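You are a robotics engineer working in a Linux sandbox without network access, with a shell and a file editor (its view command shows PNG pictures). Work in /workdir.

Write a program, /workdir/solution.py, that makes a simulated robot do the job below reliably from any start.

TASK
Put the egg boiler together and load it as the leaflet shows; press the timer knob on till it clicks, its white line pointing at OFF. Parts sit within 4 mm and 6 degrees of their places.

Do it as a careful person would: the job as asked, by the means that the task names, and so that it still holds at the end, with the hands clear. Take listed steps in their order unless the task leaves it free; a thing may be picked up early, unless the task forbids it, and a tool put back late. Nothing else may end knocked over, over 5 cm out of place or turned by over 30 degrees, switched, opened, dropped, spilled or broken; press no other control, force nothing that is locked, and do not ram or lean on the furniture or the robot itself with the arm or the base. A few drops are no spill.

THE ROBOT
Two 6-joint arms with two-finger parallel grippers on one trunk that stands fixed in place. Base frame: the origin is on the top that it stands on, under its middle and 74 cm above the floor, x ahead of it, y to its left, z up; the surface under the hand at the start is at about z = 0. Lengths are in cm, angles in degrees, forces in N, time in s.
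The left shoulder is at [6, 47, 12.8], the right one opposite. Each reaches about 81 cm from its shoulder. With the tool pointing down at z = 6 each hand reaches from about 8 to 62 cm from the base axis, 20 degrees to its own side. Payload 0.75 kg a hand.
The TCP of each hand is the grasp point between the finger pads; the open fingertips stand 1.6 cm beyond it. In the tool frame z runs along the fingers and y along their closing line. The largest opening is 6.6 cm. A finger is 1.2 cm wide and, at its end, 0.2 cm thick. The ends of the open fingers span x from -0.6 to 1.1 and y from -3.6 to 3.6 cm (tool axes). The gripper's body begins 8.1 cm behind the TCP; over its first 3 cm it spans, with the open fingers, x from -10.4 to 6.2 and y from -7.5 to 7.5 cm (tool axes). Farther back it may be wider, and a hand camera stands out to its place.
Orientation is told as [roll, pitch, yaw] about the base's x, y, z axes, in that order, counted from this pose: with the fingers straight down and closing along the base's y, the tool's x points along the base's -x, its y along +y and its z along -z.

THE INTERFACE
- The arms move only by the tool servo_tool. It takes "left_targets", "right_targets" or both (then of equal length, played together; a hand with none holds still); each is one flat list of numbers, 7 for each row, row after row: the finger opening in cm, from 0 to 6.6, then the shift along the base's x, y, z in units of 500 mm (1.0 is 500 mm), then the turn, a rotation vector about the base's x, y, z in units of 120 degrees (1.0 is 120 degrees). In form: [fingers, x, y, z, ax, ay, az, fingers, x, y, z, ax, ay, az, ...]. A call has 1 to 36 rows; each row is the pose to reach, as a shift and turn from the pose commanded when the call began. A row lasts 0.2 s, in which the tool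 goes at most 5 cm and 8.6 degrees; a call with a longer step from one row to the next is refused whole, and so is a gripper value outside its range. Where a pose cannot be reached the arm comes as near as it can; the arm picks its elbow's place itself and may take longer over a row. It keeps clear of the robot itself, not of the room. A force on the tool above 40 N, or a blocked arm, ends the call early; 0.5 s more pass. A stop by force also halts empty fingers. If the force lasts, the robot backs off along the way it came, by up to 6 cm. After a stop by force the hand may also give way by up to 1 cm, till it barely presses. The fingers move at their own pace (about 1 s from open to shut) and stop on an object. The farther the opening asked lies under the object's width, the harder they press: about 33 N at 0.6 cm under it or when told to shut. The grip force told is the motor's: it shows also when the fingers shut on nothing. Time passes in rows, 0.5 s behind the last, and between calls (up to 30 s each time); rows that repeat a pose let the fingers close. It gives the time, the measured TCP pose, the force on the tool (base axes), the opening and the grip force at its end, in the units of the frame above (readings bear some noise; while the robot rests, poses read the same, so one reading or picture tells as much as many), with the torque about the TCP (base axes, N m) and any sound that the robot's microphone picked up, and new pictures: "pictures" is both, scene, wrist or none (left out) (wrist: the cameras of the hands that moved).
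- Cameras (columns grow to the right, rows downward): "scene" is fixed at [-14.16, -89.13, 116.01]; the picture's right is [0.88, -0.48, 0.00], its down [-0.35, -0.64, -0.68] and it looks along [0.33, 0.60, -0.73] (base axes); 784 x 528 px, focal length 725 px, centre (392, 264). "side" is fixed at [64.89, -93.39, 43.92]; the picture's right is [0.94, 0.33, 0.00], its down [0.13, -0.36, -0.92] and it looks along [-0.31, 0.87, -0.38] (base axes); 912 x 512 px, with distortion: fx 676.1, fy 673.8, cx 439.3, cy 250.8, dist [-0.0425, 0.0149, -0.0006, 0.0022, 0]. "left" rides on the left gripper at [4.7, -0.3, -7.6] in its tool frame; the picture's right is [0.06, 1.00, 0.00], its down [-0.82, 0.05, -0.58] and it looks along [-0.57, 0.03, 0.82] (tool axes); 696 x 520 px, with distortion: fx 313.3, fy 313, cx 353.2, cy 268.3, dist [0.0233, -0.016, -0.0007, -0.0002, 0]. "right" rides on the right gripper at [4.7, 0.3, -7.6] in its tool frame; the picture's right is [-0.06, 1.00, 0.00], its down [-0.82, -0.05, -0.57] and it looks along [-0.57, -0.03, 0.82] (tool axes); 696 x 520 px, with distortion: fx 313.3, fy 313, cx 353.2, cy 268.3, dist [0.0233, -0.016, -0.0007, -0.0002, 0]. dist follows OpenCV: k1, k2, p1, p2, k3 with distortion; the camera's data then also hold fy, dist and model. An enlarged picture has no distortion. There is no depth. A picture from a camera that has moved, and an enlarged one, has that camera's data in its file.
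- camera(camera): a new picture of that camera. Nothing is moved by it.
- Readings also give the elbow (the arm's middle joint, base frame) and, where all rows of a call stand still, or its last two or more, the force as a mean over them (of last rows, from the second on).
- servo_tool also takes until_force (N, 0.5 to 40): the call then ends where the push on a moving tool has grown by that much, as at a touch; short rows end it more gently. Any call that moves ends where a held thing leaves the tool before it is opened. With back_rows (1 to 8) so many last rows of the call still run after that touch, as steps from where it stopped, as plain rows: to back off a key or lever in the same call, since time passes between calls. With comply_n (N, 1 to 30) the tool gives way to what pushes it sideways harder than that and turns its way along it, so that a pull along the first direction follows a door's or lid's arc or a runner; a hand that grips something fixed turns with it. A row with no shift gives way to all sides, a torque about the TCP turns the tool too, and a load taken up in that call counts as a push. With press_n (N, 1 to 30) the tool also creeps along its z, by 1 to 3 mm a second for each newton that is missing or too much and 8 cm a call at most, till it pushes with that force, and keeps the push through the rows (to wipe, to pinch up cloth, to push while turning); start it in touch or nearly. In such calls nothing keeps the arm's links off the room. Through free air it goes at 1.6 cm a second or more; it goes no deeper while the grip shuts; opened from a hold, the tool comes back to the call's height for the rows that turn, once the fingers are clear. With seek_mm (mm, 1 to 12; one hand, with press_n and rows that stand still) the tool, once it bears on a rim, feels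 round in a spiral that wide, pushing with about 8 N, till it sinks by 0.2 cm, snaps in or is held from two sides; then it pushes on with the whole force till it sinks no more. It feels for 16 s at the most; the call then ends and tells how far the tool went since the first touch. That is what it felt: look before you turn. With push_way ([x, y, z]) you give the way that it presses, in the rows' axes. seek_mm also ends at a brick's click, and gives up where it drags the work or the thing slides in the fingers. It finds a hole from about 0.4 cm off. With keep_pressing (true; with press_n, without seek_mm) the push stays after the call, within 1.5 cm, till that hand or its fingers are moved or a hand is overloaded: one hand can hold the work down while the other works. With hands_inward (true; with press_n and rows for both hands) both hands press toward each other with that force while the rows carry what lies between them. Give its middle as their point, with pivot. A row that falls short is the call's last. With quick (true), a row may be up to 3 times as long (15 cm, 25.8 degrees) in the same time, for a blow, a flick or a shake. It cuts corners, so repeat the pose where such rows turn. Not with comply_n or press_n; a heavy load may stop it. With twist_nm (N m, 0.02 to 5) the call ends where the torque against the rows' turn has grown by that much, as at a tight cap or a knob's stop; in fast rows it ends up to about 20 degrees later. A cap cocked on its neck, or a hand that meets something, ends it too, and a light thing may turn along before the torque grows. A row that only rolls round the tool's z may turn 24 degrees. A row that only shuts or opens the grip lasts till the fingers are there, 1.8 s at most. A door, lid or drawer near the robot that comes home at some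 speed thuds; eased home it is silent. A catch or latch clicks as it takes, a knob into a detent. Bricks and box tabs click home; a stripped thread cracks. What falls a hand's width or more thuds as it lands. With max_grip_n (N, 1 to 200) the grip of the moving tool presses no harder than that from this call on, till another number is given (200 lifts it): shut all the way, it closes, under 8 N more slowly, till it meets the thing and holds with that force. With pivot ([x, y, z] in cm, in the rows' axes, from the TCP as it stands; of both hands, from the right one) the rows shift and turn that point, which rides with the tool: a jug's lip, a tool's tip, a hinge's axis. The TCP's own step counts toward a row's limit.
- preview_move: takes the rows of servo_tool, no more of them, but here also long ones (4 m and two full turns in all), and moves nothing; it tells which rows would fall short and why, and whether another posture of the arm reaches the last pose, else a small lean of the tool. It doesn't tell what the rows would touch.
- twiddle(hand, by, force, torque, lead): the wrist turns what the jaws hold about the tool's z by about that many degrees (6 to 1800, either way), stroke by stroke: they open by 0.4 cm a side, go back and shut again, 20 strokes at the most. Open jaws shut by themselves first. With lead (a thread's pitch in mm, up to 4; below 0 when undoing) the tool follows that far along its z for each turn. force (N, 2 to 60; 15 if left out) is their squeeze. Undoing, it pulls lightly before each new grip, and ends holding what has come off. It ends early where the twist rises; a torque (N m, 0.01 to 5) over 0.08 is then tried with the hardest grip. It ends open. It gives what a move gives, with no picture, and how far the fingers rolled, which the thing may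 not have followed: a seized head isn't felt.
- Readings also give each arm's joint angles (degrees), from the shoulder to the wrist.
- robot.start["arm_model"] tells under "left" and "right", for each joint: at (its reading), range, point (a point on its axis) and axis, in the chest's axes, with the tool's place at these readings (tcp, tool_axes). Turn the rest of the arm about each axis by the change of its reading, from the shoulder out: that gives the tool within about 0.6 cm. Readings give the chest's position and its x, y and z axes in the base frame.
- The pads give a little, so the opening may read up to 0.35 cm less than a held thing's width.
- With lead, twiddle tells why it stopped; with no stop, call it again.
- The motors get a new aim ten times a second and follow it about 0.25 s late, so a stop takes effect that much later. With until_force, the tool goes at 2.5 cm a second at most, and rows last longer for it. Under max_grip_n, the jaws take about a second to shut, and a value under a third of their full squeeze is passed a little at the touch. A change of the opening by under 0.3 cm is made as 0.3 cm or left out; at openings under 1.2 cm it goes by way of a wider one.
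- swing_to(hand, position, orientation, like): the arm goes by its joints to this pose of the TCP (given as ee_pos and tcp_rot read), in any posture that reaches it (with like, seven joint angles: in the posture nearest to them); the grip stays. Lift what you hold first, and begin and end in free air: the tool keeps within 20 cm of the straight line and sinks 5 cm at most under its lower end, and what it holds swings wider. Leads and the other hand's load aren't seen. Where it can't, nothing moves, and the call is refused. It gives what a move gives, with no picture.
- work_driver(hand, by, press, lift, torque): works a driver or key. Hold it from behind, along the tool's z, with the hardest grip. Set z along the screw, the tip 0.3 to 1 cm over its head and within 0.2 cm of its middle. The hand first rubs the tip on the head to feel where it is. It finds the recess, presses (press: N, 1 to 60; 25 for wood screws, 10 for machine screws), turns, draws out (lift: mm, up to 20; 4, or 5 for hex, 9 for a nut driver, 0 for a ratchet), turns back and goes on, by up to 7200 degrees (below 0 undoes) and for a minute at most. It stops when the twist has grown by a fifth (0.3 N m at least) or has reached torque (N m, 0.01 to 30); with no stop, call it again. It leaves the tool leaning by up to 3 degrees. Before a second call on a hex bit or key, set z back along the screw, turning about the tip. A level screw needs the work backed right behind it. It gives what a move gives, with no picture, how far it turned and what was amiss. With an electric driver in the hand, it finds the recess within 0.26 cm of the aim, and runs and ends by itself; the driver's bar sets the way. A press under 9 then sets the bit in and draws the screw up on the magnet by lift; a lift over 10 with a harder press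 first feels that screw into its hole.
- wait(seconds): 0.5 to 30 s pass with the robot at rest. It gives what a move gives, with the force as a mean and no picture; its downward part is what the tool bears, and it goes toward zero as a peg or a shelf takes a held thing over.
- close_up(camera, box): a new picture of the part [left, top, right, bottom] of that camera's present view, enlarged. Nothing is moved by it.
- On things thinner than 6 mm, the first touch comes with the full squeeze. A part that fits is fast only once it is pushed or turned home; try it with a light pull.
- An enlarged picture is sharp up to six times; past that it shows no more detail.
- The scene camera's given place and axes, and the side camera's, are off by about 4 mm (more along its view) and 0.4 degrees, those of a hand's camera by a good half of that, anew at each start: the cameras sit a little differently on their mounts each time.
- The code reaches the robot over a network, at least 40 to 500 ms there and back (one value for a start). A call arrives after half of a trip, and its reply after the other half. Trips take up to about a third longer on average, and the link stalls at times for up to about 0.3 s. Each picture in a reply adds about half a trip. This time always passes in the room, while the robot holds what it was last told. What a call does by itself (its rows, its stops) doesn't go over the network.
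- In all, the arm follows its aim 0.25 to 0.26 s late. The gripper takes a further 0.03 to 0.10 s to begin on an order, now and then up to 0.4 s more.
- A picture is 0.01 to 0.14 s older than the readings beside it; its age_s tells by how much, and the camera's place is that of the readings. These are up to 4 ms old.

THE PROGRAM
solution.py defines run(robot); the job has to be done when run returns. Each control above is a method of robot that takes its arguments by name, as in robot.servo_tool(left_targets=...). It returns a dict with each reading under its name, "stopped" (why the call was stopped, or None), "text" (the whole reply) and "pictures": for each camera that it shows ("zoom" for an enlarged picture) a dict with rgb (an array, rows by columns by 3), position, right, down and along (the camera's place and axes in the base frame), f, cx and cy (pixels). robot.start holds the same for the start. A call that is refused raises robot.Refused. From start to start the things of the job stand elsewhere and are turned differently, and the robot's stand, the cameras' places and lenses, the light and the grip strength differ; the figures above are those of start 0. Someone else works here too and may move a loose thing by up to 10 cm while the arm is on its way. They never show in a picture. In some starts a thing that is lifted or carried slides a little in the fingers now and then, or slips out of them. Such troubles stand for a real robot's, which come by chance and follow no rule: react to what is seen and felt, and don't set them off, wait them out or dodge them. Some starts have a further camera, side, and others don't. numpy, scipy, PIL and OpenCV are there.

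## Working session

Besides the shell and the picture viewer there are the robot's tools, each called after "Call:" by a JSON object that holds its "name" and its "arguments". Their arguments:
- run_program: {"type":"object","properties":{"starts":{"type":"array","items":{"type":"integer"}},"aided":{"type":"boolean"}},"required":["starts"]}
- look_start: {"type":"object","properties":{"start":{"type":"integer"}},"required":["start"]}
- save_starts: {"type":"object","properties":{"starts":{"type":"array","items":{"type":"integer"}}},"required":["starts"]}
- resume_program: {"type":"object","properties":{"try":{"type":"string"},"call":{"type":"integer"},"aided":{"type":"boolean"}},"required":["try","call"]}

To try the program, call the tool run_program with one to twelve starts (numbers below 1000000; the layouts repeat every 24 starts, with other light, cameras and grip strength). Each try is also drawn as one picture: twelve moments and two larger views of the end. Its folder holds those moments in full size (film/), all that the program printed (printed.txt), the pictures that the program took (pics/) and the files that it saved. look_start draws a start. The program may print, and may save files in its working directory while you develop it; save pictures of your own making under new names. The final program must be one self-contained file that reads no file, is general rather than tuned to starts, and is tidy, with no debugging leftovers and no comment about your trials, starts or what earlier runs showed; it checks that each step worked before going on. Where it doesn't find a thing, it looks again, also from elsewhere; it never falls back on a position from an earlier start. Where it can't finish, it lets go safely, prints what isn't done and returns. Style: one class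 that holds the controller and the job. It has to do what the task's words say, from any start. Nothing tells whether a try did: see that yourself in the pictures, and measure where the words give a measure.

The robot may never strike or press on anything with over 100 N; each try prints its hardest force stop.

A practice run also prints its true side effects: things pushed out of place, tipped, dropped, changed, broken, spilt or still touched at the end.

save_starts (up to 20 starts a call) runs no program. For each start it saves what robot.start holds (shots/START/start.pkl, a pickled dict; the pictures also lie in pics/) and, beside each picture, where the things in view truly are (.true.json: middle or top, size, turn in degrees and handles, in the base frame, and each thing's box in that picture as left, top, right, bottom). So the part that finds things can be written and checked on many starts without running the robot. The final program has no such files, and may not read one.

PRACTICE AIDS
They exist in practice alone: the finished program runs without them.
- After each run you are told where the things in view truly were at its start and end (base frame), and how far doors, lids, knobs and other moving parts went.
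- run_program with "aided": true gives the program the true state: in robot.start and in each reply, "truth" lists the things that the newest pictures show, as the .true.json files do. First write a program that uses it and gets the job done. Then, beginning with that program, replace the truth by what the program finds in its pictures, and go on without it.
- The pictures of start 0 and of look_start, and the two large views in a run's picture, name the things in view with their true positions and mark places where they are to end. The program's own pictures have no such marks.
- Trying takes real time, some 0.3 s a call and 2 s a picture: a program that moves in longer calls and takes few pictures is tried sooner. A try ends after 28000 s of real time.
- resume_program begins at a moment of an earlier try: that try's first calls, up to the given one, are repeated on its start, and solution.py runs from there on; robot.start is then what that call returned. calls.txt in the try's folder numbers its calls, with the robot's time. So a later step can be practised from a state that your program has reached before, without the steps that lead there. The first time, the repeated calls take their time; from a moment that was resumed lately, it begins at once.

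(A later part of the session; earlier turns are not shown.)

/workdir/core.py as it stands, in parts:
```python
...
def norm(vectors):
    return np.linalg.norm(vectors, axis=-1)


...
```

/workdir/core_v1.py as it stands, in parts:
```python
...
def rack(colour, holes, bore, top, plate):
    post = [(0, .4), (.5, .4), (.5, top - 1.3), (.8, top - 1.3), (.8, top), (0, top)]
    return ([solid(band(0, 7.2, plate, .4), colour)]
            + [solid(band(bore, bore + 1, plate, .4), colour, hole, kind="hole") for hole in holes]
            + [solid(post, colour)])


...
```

Call:
{"name": "run_program", "arguments": {"starts": [60,61,62,63,64,65,66,67,68,69,70,71]}}

```text
start 60: the program ran to its end; ended at 1011 s after 558 calls; force stops 0; side effects: none; picture: runs/028_start60/film.png
truly, at the start (base frame, cm): egg boiler base middle [35.1, -0.1, 3.9], turned -86.0 degrees; water dish middle [27.2, -36.9, 1.6], turned 22.0 degrees; red egg rack middle [29.5, 19.2, 3.4], turned -90.0 degrees; white egg middle [19.6, 37.0, 2.9], turned 175.0 degrees; white egg middle [32.1, 40.1, 4.3], turned -90.0 degrees; white egg middle [21.5, 30.5, 3.7], turned -92.0 degrees; white egg middle [32.1, 33.3, 4.3], turned -90.0 degrees; steam ring middle [53.5, 38.8, 4.0], turned 51.0 degrees; white cup rack middle [28.3, -20.4, 3.1], turned -90.0 degrees; poaching cup middle [41.8, 16.6, 2.2], turned -119.0 degrees; poaching cup middle [50.2, 15.3, 2.2], turned -90.0 degrees; boiler lid middle [52.4, -40.8, 4.8], turned -129.0 degrees; timer knob middle [51.3, -17.3, 1.7], turned -57.0 degrees; green drying board middle [37.7, 27.7, 1.2], turned -90.0 degrees; green drying board middle [36.6, -28.5, 0.4], turned -90.0 degrees; egg boiler leaflet middle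 [65.7, 0.6, 13.3], turned -89.0 degrees
truly, at the end (base frame, cm): egg boiler base middle [35.1, -0.1, 3.9], turned -86.0 degrees; water dish middle [37.7, 0.1, 4.8], turned 85.0 degrees; red egg rack middle [37.5, 0.2, 9.6], turned -86.0 degrees; white egg middle [40.4, 3.5, 9.2], turned -53.0 degrees; white egg middle [34.2, 3.1, 9.2], turned -77.0 degrees; white egg middle [40.9, -2.7, 9.1], turned 34.0 degrees; white egg middle [34.7, -3.1, 9.1], turned 124.0 degrees; steam ring middle [37.6, 0.2, 10.4], turned 35.0 degrees; white cup rack middle [37.6, 0.1, 15.3], turned -86.0 degrees; poaching cup middle [37.9, -4.0, 13.6], turned -154.0 degrees; poaching cup middle [37.3, 4.2, 13.6], turned -83.0 degrees; boiler lid middle [37.7, 0.1, 17.2], turned -75.0 degrees; timer knob middle [26.8, -0.7, 3.9], turned -83.0 degrees; red napkin middle [30.8, -57.2, 2.1], its own corners [[31.3, -55.2, 0.1], [40.4, -59.6, 0.2], [37.1, -49.0, 0.1], [20.7, -53.4, 0.1]], 33% lying open; green drying board middle [36.6, -28.5, 0.4], turned -90.0 degrees; green drying board middle [37.7, 27.7, 1.2], turned -90.0 degrees
Trying again: the fingers missed the egg 1.
The egg boiler is put together and loaded.

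start 61: the program ran to its end; ended at 656 s after 420 calls; force stops 0; side effects: none; picture: runs/028_start61/film.png
truly, at the start (base frame, cm): egg boiler base middle [37.3, 0.7, 3.9], turned -92.0 degrees; water dish middle [26.8, -35.1, 1.6], turned 8.0 degrees; red egg rack middle [29.3, 19.5, 3.4], turned -90.0 degrees; white egg middle [25.1, 40.4, 4.3], turned -90.0 degrees; white egg middle [29.6, 49.5, 2.3], turned -6.0 degrees; white egg middle [16.2, 33.1, 2.9], turned 165.0 degrees; white egg middle [31.9, 33.6, 4.3], turned -90.0 degrees; steam ring middle [54.8, 36.4, 4.1], turned -1.0 degrees; white cup rack middle [26.6, -18.3, 3.1], turned -90.0 degrees; poaching cup middle [41.6, 17.8, 2.2], turned 111.0 degrees; poaching cup middle [50.0, 15.5, 2.2], turned -90.0 degrees; boiler lid middle [50.5, -38.6, 4.8], turned 84.0 degrees; timer knob middle [37.1, -13.4, 1.7], turned 15.0 degrees; green drying board middle [37.5, 28.0, 1.2], turned -90.0 degrees; green drying board middle [34.8, -26.5, 0.4], turned -90.0 degrees; egg boiler leaflet middle [66.8, 0.7, 13.3], turned -89.0 degrees
truly, at the end (base frame, cm): egg boiler base middle [37.3, 0.7, 3.9], turned -92.0 degrees; water dish middle [39.8, 0.7, 4.8], turned 97.0 degrees; red egg rack middle [39.8, 0.7, 9.6], turned -89.0 degrees; white egg middle [36.6, 3.8, 9.2], turned -132.0 degrees; white egg middle [42.9, -2.3, 9.2], turned -119.0 degrees; white egg middle [42.8, 3.8, 9.2], turned -76.0 degrees; white egg middle [36.7, -2.5, 9.1], turned 91.0 degrees; steam ring middle [39.8, 0.6, 10.4], turned -11.0 degrees; white cup rack middle [39.8, 0.7, 15.3], turned -92.0 degrees; poaching cup middle [39.7, -3.4, 13.6], turned 59.0 degrees; poaching cup middle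 [40.0, 4.7, 13.6], turned -124.0 degrees; boiler lid middle [39.7, 0.6, 17.2], turned 132.0 degrees; timer knob middle [29.0, 0.9, 3.9], turned -92.0 degrees; red napkin middle [30.8, -57.2, 2.1], its own corners [[31.3, -55.2, 0.1], [40.4, -59.6, 0.2], [37.1, -49.0, 0.1], [20.7, -53.4, 0.1]], 33% lying open; green drying board middle [37.5, 28.0, 1.2], turned -90.0 degrees; green drying board middle [34.8, -26.5, 0.4], turned -90.0 degrees
The egg boiler is put together and loaded.

start 62: the program ran to its end; ended at 724 s after 450 calls; force stops 0; side effects: none; picture: runs/028_start62/film.png
truly, at the start (base frame, cm): egg boiler base middle [35.7, 1.3, 3.9], turned -92.0 degrees; water dish middle [26.6, -39.3, 1.6], turned 148.0 degrees; red egg rack middle [29.3, 19.5, 3.4], turned -90.0 degrees; white egg middle [25.1, 40.4, 4.3], turned -90.0 degrees; white egg middle [31.9, 40.4, 4.3], turned -90.0 degrees; white egg middle [18.2, 21.1, 2.9], turned 5.0 degrees; white egg middle [31.9, 33.6, 4.3], turned -90.0 degrees; steam ring middle [44.8, 45.9, 4.1], turned 95.0 degrees; white cup rack middle [29.3, -19.8, 3.1], turned -90.0 degrees; poaching cup middle [43.5, 21.0, 2.2], turned -90.0 degrees; poaching cup middle [50.0, 15.5, 2.2], turned -90.0 degrees; boiler lid middle [45.0, -35.5, 5.0], turned -90.0 degrees; timer knob middle [48.4, -17.7, 1.7], turned -75.0 degrees; green drying board middle [37.5, 28.0, 1.2], turned -90.0 degrees; green drying board middle [37.5, -28.0, 0.4], turned -90.0 degrees; egg boiler leaflet middle [66.9, -2.2, 13.3], turned -91.0 degrees
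truly, at the end (base frame, cm): egg boiler base middle [35.7, 1.3, 3.9], turned -92.0 degrees; water dish middle [38.2, 1.2, 4.8], turned -114.0 degrees; red egg rack middle [38.4, 1.2, 9.6], turned -92.0 degrees; white egg middle [35.4, 4.4, 9.2], turned -133.0 degrees; white egg middle [41.6, 4.2, 9.1], turned 148.0 degrees; white egg middle [41.4, -2.0, 9.1], turned -2.0 degrees; white egg middle [35.2, -1.8, 9.2], turned -41.0 degrees; steam ring middle [38.3, 1.2, 10.4], turned 33.0 degrees; white cup rack middle [38.2, 1.2, 15.3], turned -92.0 degrees; poaching cup middle [38.4, 5.4, 13.6], turned -121.0 degrees; poaching cup middle [38.0, -2.9, 13.6], turned -133.0 degrees; boiler lid middle [38.2, 1.1, 17.2], turned -60.0 degrees; timer knob middle [27.5, 1.5, 3.9], turned -92.0 degrees; red napkin middle [30.8, -57.1, 2.1], its own corners [[31.3, -55.2, 0.1], [40.4, -59.5, 0.2], [37.2, -49.0, 0.1], [20.7, -53.4, 0.1]], 33% lying open; green drying board middle [37.5, 28.0, 1.2], turned -90.0 degrees; green drying board middle [37.5, -28.0, 0.4], turned -90.0 degrees
The egg boiler is put together and loaded.

start 63: the program ran to its end; ended at 806 s after 481 calls; force stops 1, the hardest at 47 N; side effects: none; picture: runs/028_start63/film.png
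truly, at the start (base frame, cm): egg boiler base middle [36.4, -0.3, 3.9], turned -92.0 degrees; water dish middle [26.1, -37.6, 1.6], turned -33.0 degrees; red egg rack middle [28.6, 20.3, 3.4], turned -92.0 degrees; white egg middle [15.8, 36.4, 2.9], turned -92.0 degrees; white egg middle [25.3, 45.5, 3.7], turned 3.0 degrees; white egg middle [15.4, 21.7, 2.9], turned 129.0 degrees; white egg middle [31.7, 34.3, 4.3], turned -92.0 degrees; steam ring middle [53.9, 40.8, 3.9], turned 165.0 degrees; white cup rack middle [29.3, -19.8, 3.1], turned -90.0 degrees; poaching cup middle [40.2, 16.1, 2.2], turned 4.0 degrees; poaching cup middle [48.9, 20.6, 2.2], turned 79.0 degrees; boiler lid middle [54.9, -36.1, 4.9], turned -102.0 degrees; timer knob middle [49.0, -12.7, 1.7], turned -40.0 degrees; green drying board middle [37.1, 28.5, 1.2], turned -92.0 degrees; green drying board middle [37.5, -28.0, 0.4], turned -90.0 degrees; egg boiler leaflet middle [66.6, 0.8, 13.3], turned -89.0 degrees
truly, at the end (base frame, cm): egg boiler base middle [36.4, -0.3, 3.9], turned -92.0 degrees; water dish middle [38.9, -0.4, 4.8], turned -7.0 degrees; red egg rack middle [39.0, -0.4, 9.6], turned -91.0 degrees; white egg middle [42.1, 2.7, 9.2], turned 28.0 degrees; white egg middle [35.9, 2.8, 9.2], turned -38.0 degrees; white egg middle [42.0, -3.5, 9.2], turned -173.0 degrees; white egg middle [35.8, -3.4, 9.2], turned -86.0 degrees; steam ring middle [38.9, -0.3, 10.4], turned 144.0 degrees; white cup rack middle [39.0, -0.2, 15.3], turned -93.0 degrees; poaching cup middle [38.8, -4.2, 13.6], turned -17.0 degrees; poaching cup middle [39.2, 3.8, 13.6], turned 47.0 degrees; boiler lid middle [38.9, -0.4, 17.2], turned -54.0 degrees; timer knob middle [28.1, 0.0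, 3.9], turned -90.0 degrees; red napkin middle [30.8, -57.1, 2.1], its own corners [[31.3, -55.2, 0.1], [40.4, -59.5, 0.2], [37.2, -49.0, 0.1], [20.7, -53.4, 0.1]], 33% lying open; green drying board middle [37.0, 28.6, 1.2], turned -92.0 degrees; green drying board middle [37.5, -28.0, 0.4], turned -90.0 degrees
Trying again: the right arm was stopped: stopped in row 6 (right hand): the held thing left the tool; the commanded pose is now the measured one.
Trying again: the right arm was stopped: stopped in row 5 (right hand): the held thing left the tool; the commanded pose is now the measured one.
The egg boiler is put together and loaded.

start 64: the program ran to its end; ended at 841 s after 561 calls; force stops 0; side effects: none; picture: runs/028_start64/film.png
truly, at the start (base frame, cm): egg boiler base middle [36.0, -4.1, 3.9], turned -92.0 degrees; water dish middle [29.7, -41.9, 1.6], turned 106.0 degrees; red egg rack middle [29.3, 14.5, 3.4], turned -90.0 degrees; white egg middle [17.2, 38.6, 2.9], turned -141.0 degrees; white egg middle [26.8, 44.0, 2.3], turned -14.0 degrees; white egg middle [15.5, 18.0, 2.9], turned -47.0 degrees; white egg middle [31.9, 28.6, 4.3], turned -90.0 degrees; steam ring middle [44.0, 33.5, 4.2], turned -89.0 degrees; white cup rack middle [32.7, -26.7, 3.1], turned 87.0 degrees; poaching cup middle [43.5, 16.0, 2.2], turned -90.0 degrees; poaching cup middle [50.0, 10.5, 2.2], turned -90.0 degrees; boiler lid middle [54.0, -40.7, 4.9], turned -130.0 degrees; timer knob middle [52.3, -10.6, 0.9], turned -80.0 degrees; green drying board middle [37.5, 23.0, 1.2], turned -90.0 degrees; green drying board middle [36.3, -33.1, 0.4], turned -89.0 degrees; red napkin middle [30.8, -62.2, 2.1], its own corners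 [[31.3, -60.2, 0.1], [40.4, -64.6, 0.2], [37.1, -54.0, 0.1], [20.7, -58.4, 0.1]], 33% lying open
truly, at the end (base frame, cm): egg boiler base middle [36.0, -4.1, 3.9], turned -92.0 degrees; water dish middle [38.5, -4.2, 4.8], turned 144.0 degrees; red egg rack middle [38.6, -4.0, 9.6], turned -93.0 degrees; white egg middle [35.6, -0.8, 9.2], turned 46.0 degrees; white egg middle [41.5, -7.3, 9.2], turned 162.0 degrees; white egg middle [35.3, -7.0, 9.2], turned -68.0 degrees; white egg middle [41.8, -1.1, 9.2], turned -173.0 degrees; steam ring middle [38.6, -4.3, 10.4], turned -152.0 degrees; white cup rack middle [38.6, -4.2, 15.3], turned 87.0 degrees; poaching cup middle [38.7, 0.0, 13.6], turned -124.0 degrees; poaching cup middle [38.3, -8.2, 13.6], turned -144.0 degrees; boiler lid middle [38.6, -4.2, 17.2], turned -83.0 degrees; timer knob middle [27.7, -3.7, 3.9], turned -88.0 degrees; green drying board middle [36.3, -33.1, 0.4], turned -89.0 degrees; red napkin middle [30.8, -62.2, 2.1], its own corners [[31.3, -60.2, 0.1], [40.4, -64.6, 0.2], [37.1, -54.0, 0.1], [20.7, -58.4, 0.1]], 33% lying open; green drying board middle [37.5, 23.0, 1.2], turned -90.0 degrees
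Trying again: the knob does not go in.
Trying again: the left arm was stopped: stopped in row 6 (left hand): the held thing left the tool; the commanded pose is now the measured one.
The egg boiler is put together and loaded.

start 65: the program ran to its end; ended at 849 s after 513 calls; force stops 0; side effects: none; picture: runs/028_start65/film.png
truly, at the start (base frame, cm): egg boiler base middle [35.8, -0.2, 3.9], turned 83.0 degrees; water dish middle [27.5, -38.0, 1.6], turned -90.0 degrees; red egg rack middle [29.3, 19.5, 3.4], turned -90.0 degrees; white egg middle [15.1, 35.3, 2.2], turned -82.0 degrees; white egg middle [31.9, 40.4, 4.3], turned -90.0 degrees; white egg middle [17.6, 28.8, 2.9], turned -29.0 degrees; white egg middle [31.9, 33.6, 4.3], turned -90.0 degrees; steam ring middle [48.4, 41.0, 4.1], turned -118.0 degrees; white cup rack middle [29.3, -19.8, 3.1], turned -90.0 degrees; poaching cup middle [40.8, 20.0, 2.2], turned 174.0 degrees; poaching cup middle [50.0, 15.5, 2.2], turned -90.0 degrees; boiler lid middle [50.7, -32.1, 5.0], turned -170.0 degrees; timer knob middle [51.0, -19.4, 1.7], turned -82.0 degrees; green drying board middle [37.5, 28.0, 1.2], turned -90.0 degrees; green drying board middle [37.5, -28.0, 0.4], turned -90.0 degrees; egg boiler leaflet middle [66.6, 1.4, 13.3], turned -89.0 degrees
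truly, at the end (base frame, cm): egg boiler base middle [35.8, 0.0, 3.9], turned 84.0 degrees; water dish middle [33.3, 0.3, 4.8], turned -55.0 degrees; red egg rack middle [33.4, 0.2, 9.6], turned -98.0 degrees; white egg middle [36.0, -3.3, 9.2], turned -22.0 degrees; white egg middle [30.8, 3.8, 9.1], turned -128.0 degrees; white egg middle [36.9, 2.9, 9.2], turned -89.0 degrees; white egg middle [29.9, -2.4, 9.1], turned -128.0 degrees; steam ring middle [33.4, 0.2, 10.4], turned -176.0 degrees; white cup rack middle [33.4, 0.3, 15.3], turned -97.0 degrees; poaching cup middle [32.9, -3.8, 13.6], turned 139.0 degrees; poaching cup middle [33.9, 4.3, 13.6], turned -18.0 degrees; boiler lid middle [33.4, 0.1, 17.2], turned -126.0 degrees; timer knob middle [44.0, -0.9, 3.9], turned 84.0 degrees; red napkin middle [30.8, -57.1, 2.1], its own corners [[31.3, -55.2, 0.1], [40.4, -59.5, 0.2], [37.2, -49.0, 0.1], [20.7, -53.4, 0.1]], 33% lying open; green drying board middle [37.5, 28.0, 1.2], turned -90.0 degrees; green drying board middle [37.5, -28.0, 0.4], turned -90.0 degrees
Trying again: the egg 3 does not go in.
The egg boiler is put together and loaded.

start 66: the program ran to its end; ended at 716 s after 396 calls; force stops 0; side effects: none; picture: runs/028_start66/film.png
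truly, at the start (base frame, cm): egg boiler base middle [37.4, -1.4, 3.9], turned -91.0 degrees; water dish middle [26.5, -38.3, 1.6], turned -91.0 degrees; red egg rack middle [30.8, 19.2, 3.4], turned 178.0 degrees; white egg middle [17.5, 36.9, 2.9], turned -139.0 degrees; white egg middle [31.9, 40.4, 4.3], turned -90.0 degrees; white egg middle [17.2, 25.6, 2.9], turned 124.0 degrees; white egg middle [31.9, 33.6, 4.3], turned -90.0 degrees; steam ring middle [49.2, 44.9, 4.0], turned -89.0 degrees; white cup rack middle [26.9, -20.1, 3.1], turned -180.0 degrees; poaching cup middle [50.0, 21.7, 2.2], turned -23.0 degrees; poaching cup middle [45.4, 13.3, 2.2], turned -19.0 degrees; boiler lid middle [52.4, -32.9, 5.0], turned -11.0 degrees; timer knob middle [40.1, -18.6, 1.7], turned 176.0 degrees; green drying board middle [37.5, 28.0, 1.2], turned -90.0 degrees; green drying board middle [36.7, -28.5, 0.4], turned -91.0 degrees; egg boiler leaflet middle [67.5, 1.0, 13.3], turned -90.0 degrees
truly, at the end (base frame, cm): egg boiler base middle [37.4, -1.4, 3.9], turned -91.0 degrees; water dish middle [40.0, -1.4, 4.8], turned -94.0 degrees; red egg rack middle [39.9, -1.3, 9.6], turned 179.0 degrees; white egg middle [36.9, 1.9, 9.2], turned 41.0 degrees; white egg middle [43.0, 1.7, 9.2], turned -170.0 degrees; white egg middle [42.9, -4.5, 9.1], turned 179.0 degrees; white egg middle [36.7, -4.3, 9.2], turned 110.0 degrees; steam ring middle [40.0, -1.4, 10.4], turned -121.0 degrees; white cup rack middle [40.1, -1.4, 15.3], turned -91.0 degrees; poaching cup middle [40.2, 2.7, 13.6], turned -43.0 degrees; poaching cup middle [39.9, -5.4, 13.6], turned -29.0 degrees; boiler lid middle [40.0, -1.3, 17.2], turned 36.0 degrees; timer knob middle [29.1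, -1.2, 3.9], turned -91.0 degrees; red napkin middle [30.8, -57.2, 2.1], its own corners [[31.3, -55.2, 0.1], [40.4, -59.6, 0.2], [37.1, -49.0, 0.1], [20.7, -53.4, 0.1]], 33% lying open; green drying board middle [36.7, -28.5, 0.4], turned -91.0 degrees; green drying board middle [37.5, 28.0, 1.2], turned -90.0 degrees
The egg boiler is put together and loaded.

start 67: the program ran to its end; ended at 696 s after 445 calls; force stops 0; side effects: none; picture: runs/028_start67/film.png
truly, at the start (base frame, cm): egg boiler base middle [35.3, 0.4, 3.9], turned -93.0 degrees; water dish middle [26.3, -35.5, 1.6], turned 150.0 degrees; red egg rack middle [29.3, 19.5, 3.4], turned -90.0 degrees; white egg middle [19.7, 43.2, 2.7], turned -91.0 degrees; white egg middle [27.4, 49.3, 2.3], turned 176.0 degrees; white egg middle [17.3, 22.3, 2.9], turned 132.0 degrees; white egg middle [31.9, 33.6, 4.3], turned -90.0 degrees; steam ring middle [51.3, 36.8, 4.2], turned -125.0 degrees; white cup rack middle [29.3, -19.8, 3.1], turned -90.0 degrees; poaching cup middle [43.5, 21.0, 2.2], turned -90.0 degrees; poaching cup middle [51.3, 12.8, 2.2], turned 179.0 degrees; boiler lid middle [47.8, -31.3, 5.0], turned 93.0 degrees; timer knob middle [42.8, -12.6, 1.7], turned -80.0 degrees; red napkin middle [30.8, -57.2, 2.1], its own corners [[31.3, -55.2, 0.1], [40.4, -59.6, 0.2], [37.1, -49.0, 0.1], [20.7, -53.4, 0.1]], 33% lying open; green drying board middle [37.5, -28.0, 0.4], turned -90.0 degrees; green drying board middle [37.5, 28.0, 1.2], turned -90.0 degrees
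truly, at the end (base frame, cm): egg boiler base middle [35.3, 0.5, 3.9], turned -93.0 degrees; water dish middle [37.9, 0.3, 4.8], turned -145.0 degrees; red egg rack middle [37.9, 0.3, 9.6], turned -92.0 degrees; white egg middle [34.9, 3.5, 9.2], turned -133.0 degrees; white egg middle [40.9, -3.0, 9.2], turned 43.0 degrees; white egg middle [34.7, -2.7, 9.2], turned -172.0 degrees; white egg middle [41.1, 3.2, 9.2], turned 169.0 degrees; steam ring middle [37.9, 0.3, 10.4], turned -137.0 degrees; white cup rack middle [37.9, 0.3, 15.3], turned -92.0 degrees; poaching cup middle [38.1, 4.5, 13.6], turned -123.0 degrees; poaching cup middle [37.7, -3.8, 13.6], turned 149.0 degrees; boiler lid middle [37.9, 0.2, 17.2], turned 124.0 degrees; timer knob middle [27.1, 0.9, 3.9], turned -94.0 degrees; red napkin middle [30.8, -57.2, 2.1], its own corners [[31.3, -55.2, 0.1], [40.4, -59.6, 0.2], [37.1, -49.0, 0.1], [20.7, -53.4, 0.1]], 33% lying open; green drying board middle [37.5, 28.0, 1.2], turned -90.0 degrees; green drying board middle [37.5, -28.0, 0.4], turned -90.0 degrees
The egg boiler is put together and loaded.

start 68: the program ran to its end; ended at 663 s after 456 calls; force stops 0; side effects: none; picture: runs/028_start68/film.png
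truly, at the start (base frame, cm): egg boiler base middle [36.9, -0.4, 3.9], turned -90.0 degrees; water dish middle [24.8, -38.8, 1.6], turned -119.0 degrees; red egg rack middle [29.3, 19.5, 3.4], turned -90.0 degrees; white egg middle [17.9, 37.3, 2.9], turned -142.0 degrees; white egg middle [31.9, 40.4, 4.3], turned -90.0 degrees; white egg middle [18.3, 29.5, 2.9], turned 80.0 degrees; white egg middle [31.9, 33.6, 4.3], turned -90.0 degrees; steam ring middle [43.5, 37.4, 4.2], turned -90.0 degrees; white cup rack middle [31.0, -18.4, 3.1], turned -5.0 degrees; poaching cup middle [43.5, 21.0, 2.2], turned -90.0 degrees; poaching cup middle [50.0, 15.5, 2.2], turned -90.0 degrees; boiler lid middle [50.3, -32.1, 5.0], turned 92.0 degrees; timer knob middle [52.4, -15.3, 1.7], turned -57.0 degrees; green drying board middle [37.5, 28.0, 1.2], turned -90.0 degrees; green drying board middle [37.5, -28.0, 0.4], turned -90.0 degrees; egg boiler leaflet middle [66.8, 2.1, 13.3], turned -90.0 degrees
truly, at the end (base frame, cm): egg boiler base middle [36.9, -0.4, 3.9], turned -90.0 degrees; water dish middle [39.5, -0.5, 4.8], turned -129.0 degrees; red egg rack middle [39.4, -0.5, 9.6], turned -88.0 degrees; white egg middle [36.2, 2.4, 9.2], turned 25.0 degrees; white egg middle [42.4, 2.7, 9.2], turned -158.0 degrees; white egg middle [36.4, -3.8, 9.1], turned -118.0 degrees; white egg middle [42.6, -3.6, 9.2], turned -177.0 degrees; steam ring middle [39.4, -0.4, 10.4], turned -99.0 degrees; white cup rack middle [39.4, -0.3, 15.3], turned 90.0 degrees; poaching cup middle [39.4, 3.8, 13.6], turned -118.0 degrees; poaching cup middle [39.4, -4.3, 13.6], turned -122.0 degrees; boiler lid middle [39.5, -0.4, 17.2], turned 134.0 degrees; timer knob middle [28.6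, -0.5, 3.9], turned -91.0 degrees; red napkin middle [30.8, -57.1, 2.1], its own corners [[31.3, -55.2, 0.1], [40.4, -59.5, 0.2], [37.2, -49.0, 0.1], [20.7, -53.4, 0.1]], 33% lying open; green drying board middle [37.5, 28.0, 1.2], turned -90.0 degrees; green drying board middle [37.5, -28.0, 0.4], turned -90.0 degrees
The egg boiler is put together and loaded.

start 69: the program ran to its end; ended at 827 s after 497 calls; force stops 0; side effects: none; picture: runs/028_start69/film.png
truly, at the start (base frame, cm): egg boiler base middle [35.9, 0.1, 3.9], turned -90.0 degrees; water dish middle [26.2, -38.7, 1.6], turned -88.0 degrees; red egg rack middle [29.3, 19.5, 3.4], turned -90.0 degrees; white egg middle [18.3, 35.4, 2.9], turned -83.0 degrees; white egg middle [31.9, 40.4, 4.3], turned -90.0 degrees; white egg middle [25.1, 33.6, 4.3], turned -90.0 degrees; white egg middle [21.3, 48.7, 2.3], turned -16.0 degrees; steam ring middle [49.7, 38.6, 4.2], turned -112.0 degrees; white cup rack middle [27.5, -20.4, 3.1], turned -88.0 degrees; poaching cup middle [43.5, 21.0, 2.2], turned -90.0 degrees; poaching cup middle [50.0, 15.5, 2.2], turned -90.0 degrees; boiler lid middle [52.2, -38.9, 4.8], turned -1.0 degrees; timer knob middle [46.6, -11.8, 1.7], turned 117.0 degrees; green drying board middle [37.5, 28.0, 1.2], turned -90.0 degrees; green drying board middle [36.0, -28.4, 0.4], turned -88.0 degrees; egg boiler leaflet middle [66.9, -4.5, 13.3], turned -92.0 degrees
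truly, at the end (base frame, cm): egg boiler base middle [35.9, 0.1, 3.9], turned -90.0 degrees; water dish middle [38.5, 0.2, 4.8], turned -89.0 degrees; red egg rack middle [38.5, 0.0, 9.6], turned -88.0 degrees; white egg middle [41.5, 3.2, 9.2], turned 35.0 degrees; white egg middle [35.3, 3.0, 9.2], turned -67.0 degrees; white egg middle [35.5, -3.2, 9.2], turned 113.0 degrees; white egg middle [41.7, -3.0, 9.2], turned 170.0 degrees; steam ring middle [38.4, 0.1, 10.4], turned -142.0 degrees; white cup rack middle [38.4, 0.1, 15.3], turned -89.0 degrees; poaching cup middle [38.4, 4.3, 13.6], turned -110.0 degrees; poaching cup middle [38.5, -3.9, 13.6], turned -121.0 degrees; boiler lid middle [38.5, 0.0, 17.2], turned 96.0 degrees; timer knob middle [27.6, 0.1, 3.9], turned -88.0 degrees; red napkin middle [30.8, -57.2, 2.1], its own corners [[31.3, -55.2, 0.1], [40.4, -59.6, 0.2], [37.1, -49.0, 0.1], [20.7, -53.4, 0.1]], 33% lying open; green drying board middle [36.0, -28.4, 0.4], turned -88.0 degrees; green drying board middle [37.5, 28.0, 1.2], turned -90.0 degrees
Trying again: the left arm was stopped: stopped in row 7 (left hand): the held thing left the tool; the commanded pose is now the measured one.
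Trying again: the right arm was stopped: stopped in row 6 (right hand): the held thing left the tool; the commanded pose is now the measured one.
The egg boiler is put together and loaded.

start 70: the program ran to its end; ended at 808 s after 511 calls; force stops 0; side effects: none; picture: runs/028_start70/film.png
truly, at the start (base frame, cm): egg boiler base middle [36.2, -5.9, 3.9], turned -87.0 degrees; water dish middle [26.3, -39.9, 1.6], turned 88.0 degrees; red egg rack middle [29.3, 14.5, 3.4], turned -90.0 degrees; white egg middle [17.5, 34.2, 2.9], turned 178.0 degrees; white egg middle [23.5, 39.2, 3.7], turned 92.0 degrees; white egg middle [17.5, 9.2, 2.9], turned -136.0 degrees; white egg middle [31.9, 28.6, 4.3], turned -90.0 degrees; steam ring middle [52.8, 32.5, 4.1], turned 3.0 degrees; white cup rack middle [29.3, -24.8, 3.1], turned -90.0 degrees; poaching cup middle [43.5, 16.0, 2.2], turned -90.0 degrees; poaching cup middle [50.0, 10.5, 2.2], turned -90.0 degrees; boiler lid middle [54.9, -42.7, 4.8], turned 49.0 degrees; timer knob middle [40.6, -25.4, 1.7], turned -3.0 degrees; green drying board middle [37.5, 23.0, 1.2], turned -90.0 degrees; green drying board middle [37.5, -33.0, 0.4], turned -90.0 degrees; egg boiler leaflet middle [66.0, -1.0, 13.3], turned -88.0 degrees
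truly, at the end (base frame, cm): egg boiler base middle [36.2, -5.9, 3.9], turned -87.0 degrees; water dish middle [38.8, -5.7, 4.8], turned 131.0 degrees; red egg rack middle [38.8, -5.7, 9.6], turned -86.0 degrees; white egg middle [41.7, -2.3, 9.2], turned -19.0 degrees; white egg middle [35.5, -2.8, 9.2], turned 74.0 degrees; white egg middle [42.2, -8.5, 9.2], turned -102.0 degrees; white egg middle [36.0, -9.0, 9.2], turned 114.0 degrees; steam ring middle [38.8, -5.8, 10.4], turned -76.0 degrees; white cup rack middle [38.8, -5.8, 15.3], turned -87.0 degrees; poaching cup middle [38.6, -1.8, 13.6], turned -130.0 degrees; poaching cup middle [39.1, -9.9, 13.6], turned -87.0 degrees; boiler lid middle [38.8, -5.8, 17.2], turned 91.0 degrees; timer knob middle [28.0, -6.2, 3.9], turned -89.0 degrees; green drying board middle [37.5, -33.0, 0.4], turned -90.0 degrees; red napkin middle [30.8, -62.1, 2.1], its own corners [[31.3, -60.2, 0.1], [40.4, -64.5, 0.2], [37.2, -54.0, 0.1], [20.7, -58.4, 0.1]], 33% lying open; green drying board middle [37.5, 23.0, 1.2], turned -90.0 degrees
The egg boiler is put together and loaded.

start 71: the program ran to its end; ended at 902 s after 576 calls; force stops 0; side effects: none; picture: runs/028_start71/film.png
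truly, at the start (base frame, cm): egg boiler base middle [38.6, 1.2, 3.9], turned 92.0 degrees; water dish middle [27.5, -38.0, 1.6], turned -90.0 degrees; red egg rack middle [29.3, 19.5, 3.4], turned -90.0 degrees; white egg middle [19.0, 37.2, 2.9], turned 107.0 degrees; white egg middle [31.9, 40.4, 4.3], turned -90.0 degrees; white egg middle [15.1, 15.3, 2.9], turned 40.0 degrees; white egg middle [38.8, 29.0, 2.9], turned -88.0 degrees; steam ring middle [56.2, 33.9, 4.0], turned 178.0 degrees; white cup rack middle [26.8, -19.6, 3.1], turned 92.0 degrees; poaching cup middle [43.5, 21.0, 2.2], turned -90.0 degrees; poaching cup middle [50.0, 15.5, 2.2], turned -90.0 degrees; boiler lid middle [54.9, -36.9, 4.9], turned 52.0 degrees; timer knob middle [50.0, -11.8, 1.7], turned 118.0 degrees; green drying board middle [37.5, 28.0, 1.2], turned -90.0 degrees; green drying board middle [37.5, -28.0, 0.4], turned -90.0 degrees; egg boiler leaflet middle [66.5, -1.6, 13.3], turned -88.0 degrees
truly, at the end (base frame, cm): egg boiler base middle [38.9, 0.9, 3.9], turned 90.0 degrees; water dish middle [36.4, 0.9, 4.8], turned -110.0 degrees; red egg rack middle [36.5, 0.9, 9.6], turned -94.0 degrees; white egg middle [33.6, 4.2, 9.1], turned 86.0 degrees; white egg middle [39.8, 3.8, 9.2], turned -170.0 degrees; white egg middle [33.2, -2.0, 9.2], turned -81.0 degrees; white egg middle [39.4, -2.4, 9.1], turned -34.0 degrees; steam ring middle [36.4, 0.9, 10.4], turned 119.0 degrees; white cup rack middle [36.4, 1.0, 15.3], turned 89.0 degrees; poaching cup middle [36.5, 5.1, 13.6], turned -111.0 degrees; poaching cup middle [36.3, -3.1, 13.6], turned -156.0 degrees; boiler lid middle [36.5, 0.9, 17.2], turned 104.0 degrees; timer knob middle [47.2, 0.9, 3.9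], turned 89.0 degrees; red napkin middle [30.8, -57.2, 2.1], its own corners [[31.3, -55.2, 0.1], [40.4, -59.6, 0.2], [37.1, -49.0, 0.1], [20.7, -53.4, 0.1]], 33% lying open; green drying board middle [37.5, 28.0, 1.2], turned -90.0 degrees; green drying board middle [37.5, -28.0, 0.4], turned -90.0 degrees
The egg boiler is put together and loaded.
```

```bash
cd /workdir; cp solution.py sol_028.py; ls runs/028_start63 runs/028_start63/film; ls runs/028_start63/pics | wc -l; head -5 runs/028_start63/calls.txt | cut -c1-300; grep -n -i "stop\|heard\|thud\|left the" runs/028_start63/calls.txt | cut -c1-250 | head -20; df -h /workdir | tail -1
```

```text
runs/028_start63:
calls.txt
film
film.png
pics
printed.txt
solution.py

runs/028_start63/film:
00_0s.png
01_30s.png
02_75s.png
03_105s.png
04_135s.png
05_177s.png
06_246s.png
07_308s.png
08_409s.png
09_512s.png
10_714s.png
11_806s.png
402
1 2.5 s servo_tool
2 6.5 s servo_tool
3 10.0 s servo_tool
4 10.2 s close_up
5 10.5 s close_up
/dev/vda        252G  5.0G   77G   7% /
```

View /workdir/runs/028_start63/film.png

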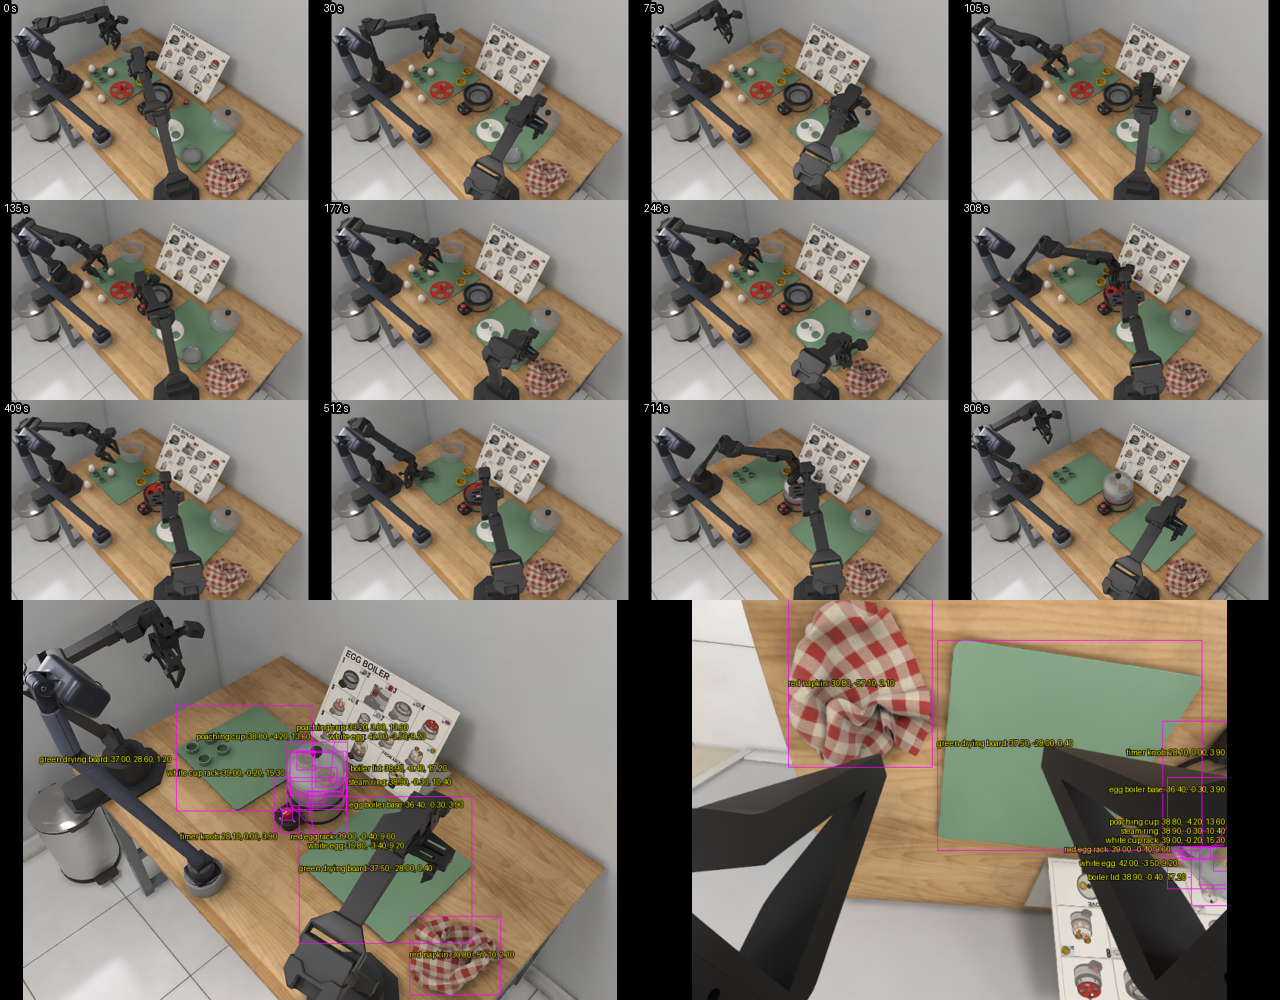

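```bash
cd /workdir; cat > meas.py <<'EOF'
"""offsets (mm) from pasted end poses: start base(x y yaw) dish rack(x y yaw) 4 eggs ring cuprack(x y yaw) 2 cups lid knob(x y yaw)"""
import sys, numpy as np
for line in open(sys.argv[1]):
    v=list(map(float,line.split()))
    if not v: continue
    s=int(v.pop(0)); take=lambda n:[v.pop(0) for _ in range(n)]
    bx,by,byaw=take(3); a=np.radians(byaw-90); R=np.array([[np.cos(a),-np.sin(a)],[np.sin(a),np.cos(a)]]); o=np.array([bx,by])-R@[2.5,0]
    def off(p,c): return 10*min(np.linalg.norm(R.T@(np.array(p)-o)-k) for k in np.array(c,float))
    def yaw(y,p): return (y-byaw+p/2)%p-p/2
    E=[(3.1,3.1),(3.1,-3.1),(-3.1,3.1),(-3.1,-3.1)]; C=[(0,4.1),(0,-4.1)]; Z=[(0,0)]
    r=dict(dish=off(take(2),Z),rack=off(take(2),Z)); t=[yaw(take(1)[0],90)]
    r['egg']=max(off(take(2),E) for _ in range(4)); r['ring']=off(take(2),Z); r['cuprack']=off(take(2),Z); t.append(yaw(take(1)[0],180))
    r['cup']=max(off(take(2),C) for _ in range(2)); r['lid']=off(take(2),Z); r['knob']=off(take(2),[(10.83,0)]); t.append(yaw(take(1)[0],360))
    assert not v
    print(s,' '.join('%s %.1f'%k for k in r.items()),'| turn rack/cuprack/knob',t)
EOF
cat > e028.txt <<'EOF'
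60 35.1 -0.1 -86 37.7 0.1 37.5 0.2 -86 40.4 3.5 34.2 3.1 40.9 -2.7 34.7 -3.1 37.6 0.2 37.6 0.1 -86 37.9 -4.0 37.3 4.2 37.7 0.1 26.8 -0.7 -83
61 37.3 0.7 -92 39.8 0.7 39.8 0.7 -89 36.6 3.8 42.9 -2.3 42.8 3.8 36.7 -2.5 39.8 0.6 39.8 0.7 -92 39.7 -3.4 40.0 4.7 39.7 0.6 29.0 0.9 -92
62 35.7 1.3 -92 38.2 1.2 38.4 1.2 -92 35.4 4.4 41.6 4.2 41.4 -2.0 35.2 -1.8 38.3 1.2 38.2 1.2 -92 38.4 5.4 38.0 -2.9 38.2 1.1 27.5 1.5 -92
63 36.4 -0.3 -92 38.9 -0.4 39.0 -0.4 -91 42.1 2.7 35.9 2.8 42.0 -3.5 35.8 -3.4 38.9 -0.3 39.0 -0.2 -93 38.8 -4.2 39.2 3.8 38.9 -0.4 28.1 0.0 -90
64 36.0 -4.1 -92 38.5 -4.2 38.6 -4.0 -93 35.6 -0.8 41.5 -7.3 35.3 -7.0 41.8 -1.1 38.6 -4.3 38.6 -4.2 87 38.7 0.0 38.3 -8.2 38.6 -4.2 27.7 -3.7 -88
65 35.8 0.0 84 33.3 0.3 33.4 0.2 -98 36.0 -3.3 30.8 3.8 36.9 2.9 29.9 -2.4 33.4 0.2 33.4 0.3 -97 32.9 -3.8 33.9 4.3 33.4 0.1 44.0 -0.9 84
66 37.4 -1.4 -91 40.0 -1.4 39.9 -1.3 179 36.9 1.9 43.0 1.7 42.9 -4.5 36.7 -4.3 40.0 -1.4 40.1 -1.4 -91 40.2 2.7 39.9 -5.4 40.0 -1.3 29.1 -1.2 -91
67 35.3 0.5 -93 37.9 0.3 37.9 0.3 -92 34.9 3.5 40.9 -3.0 34.7 -2.7 41.1 3.2 37.9 0.3 37.9 0.3 -92 38.1 4.5 37.7 -3.8 37.9 0.2 27.1 0.9 -94
68 36.9 -0.4 -90 39.5 -0.5 39.4 -0.5 -88 36.2 2.4 42.4 2.7 36.4 -3.8 42.6 -3.6 39.4 -0.4 39.4 -0.3 90 39.4 3.8 39.4 -4.3 39.5 -0.4 28.6 -0.5 -91
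69 35.9 0.1 -90 38.5 0.2 38.5 0.0 -88 41.5 3.2 35.3 3.0 35.5 -3.2 41.7 -3.0 38.4 0.1 38.4 0.1 -89 38.4 4.3 38.5 -3.9 38.5 0.0 27.6 0.1 -88
70 36.2 -5.9 -87 38.8 -5.7 38.8 -5.7 -86 41.7 -2.3 35.5 -2.8 42.2 -8.5 36.0 -9.0 38.8 -5.8 38.8 -5.8 -87 38.6 -1.8 39.1 -9.9 38.8 -5.8 28.0 -6.2 -89
71 38.9 0.9 90 36.4 0.9 36.5 0.9 -94 33.6 4.2 39.8 3.8 33.2 -2.0 39.4 -2.4 36.4 0.9 36.4 1.0 89 36.5 5.1 36.3 -3.1 36.5 0.9 47.2 0.9 89
EOF
python meas.py e028.txt
cat > solution.py <<'EOF'
import sys; sys.path.insert(0,"/workdir"); import dev
def run(robot): dev.go(robot)
EOF
```

```text
60 dish 1.1 rack 1.6 egg 1.7 ring 1.3 cuprack 0.3 cup 0.4 lid 1.1 knob 0.2 | turn rack/cuprack/knob [0.0, 0.0, 3.0]
61 dish 0.9 rack 0.9 egg 3.1 ring 0.1 cuprack 0.9 cup 1.0 lid 1.0 knob 0.9 | turn rack/cuprack/knob [3.0, 0.0, 0.0]
62 dish 0.1 rack 2.0 egg 2.1 ring 1.0 cuprack 0.1 cup 1.1 lid 1.1 knob 1.5 | turn rack/cuprack/knob [0.0, 0.0, 0.0]
63 dish 0.1 rack 1.0 egg 1.5 ring 0.9 cuprack 2.1 cup 2.9 lid 0.1 knob 0.3 | turn rack/cuprack/knob [1.0, -1.0, 2.0]
64 dish 0.1 rack 2.1 egg 2.0 ring 1.5 cuprack 1.0 cup 1.1 lid 1.0 knob 1.1 | turn rack/cuprack/knob [-1.0, -1.0, 4.0]
65 dish 0.4 rack 1.1 egg 2.8 ring 1.1 cuprack 0.9 cup 1.6 lid 1.8 knob 0.9 | turn rack/cuprack/knob [-2.0, -1.0, 0.0]
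66 dish 1.1 rack 1.4 egg 2.0 ring 1.1 cuprack 2.1 cup 2.3 lid 1.8 knob 0.6 | turn rack/cuprack/knob [0.0, 0.0, 0.0]
67 dish 1.2 rack 1.2 egg 2.1 ring 1.2 cuprack 1.2 cup 1.4 lid 2.0 knob 1.2 | turn rack/cuprack/knob [1.0, 1.0, -1.0]
68 dish 1.4 rack 1.0 egg 3.2 ring 0.0 cuprack 1.0 cup 2.0 lid 1.0 knob 1.0 | turn rack/cuprack/knob [2.0, 0.0, -1.0]
69 dish 1.4 rack 1.4 egg 2.8 ring 0.0 cuprack 0.0 cup 1.4 lid 1.4 knob 0.3 | turn rack/cuprack/knob [2.0, 1.0, 2.0]
70 dish 1.2 rack 1.2 egg 3.2 ring 1.1 cuprack 1.1 cup 1.9 lid 1.1 knob 1.8 | turn rack/cuprack/knob [1.0, 0.0, -2.0]
71 dish 0.0 rack 1.0 egg 3.6 ring 0.0 cuprack 1.0 cup 1.4 lid 1.0 knob 0.3 | turn rack/cuprack/knob [-4.0, -1.0, -1.0]
```

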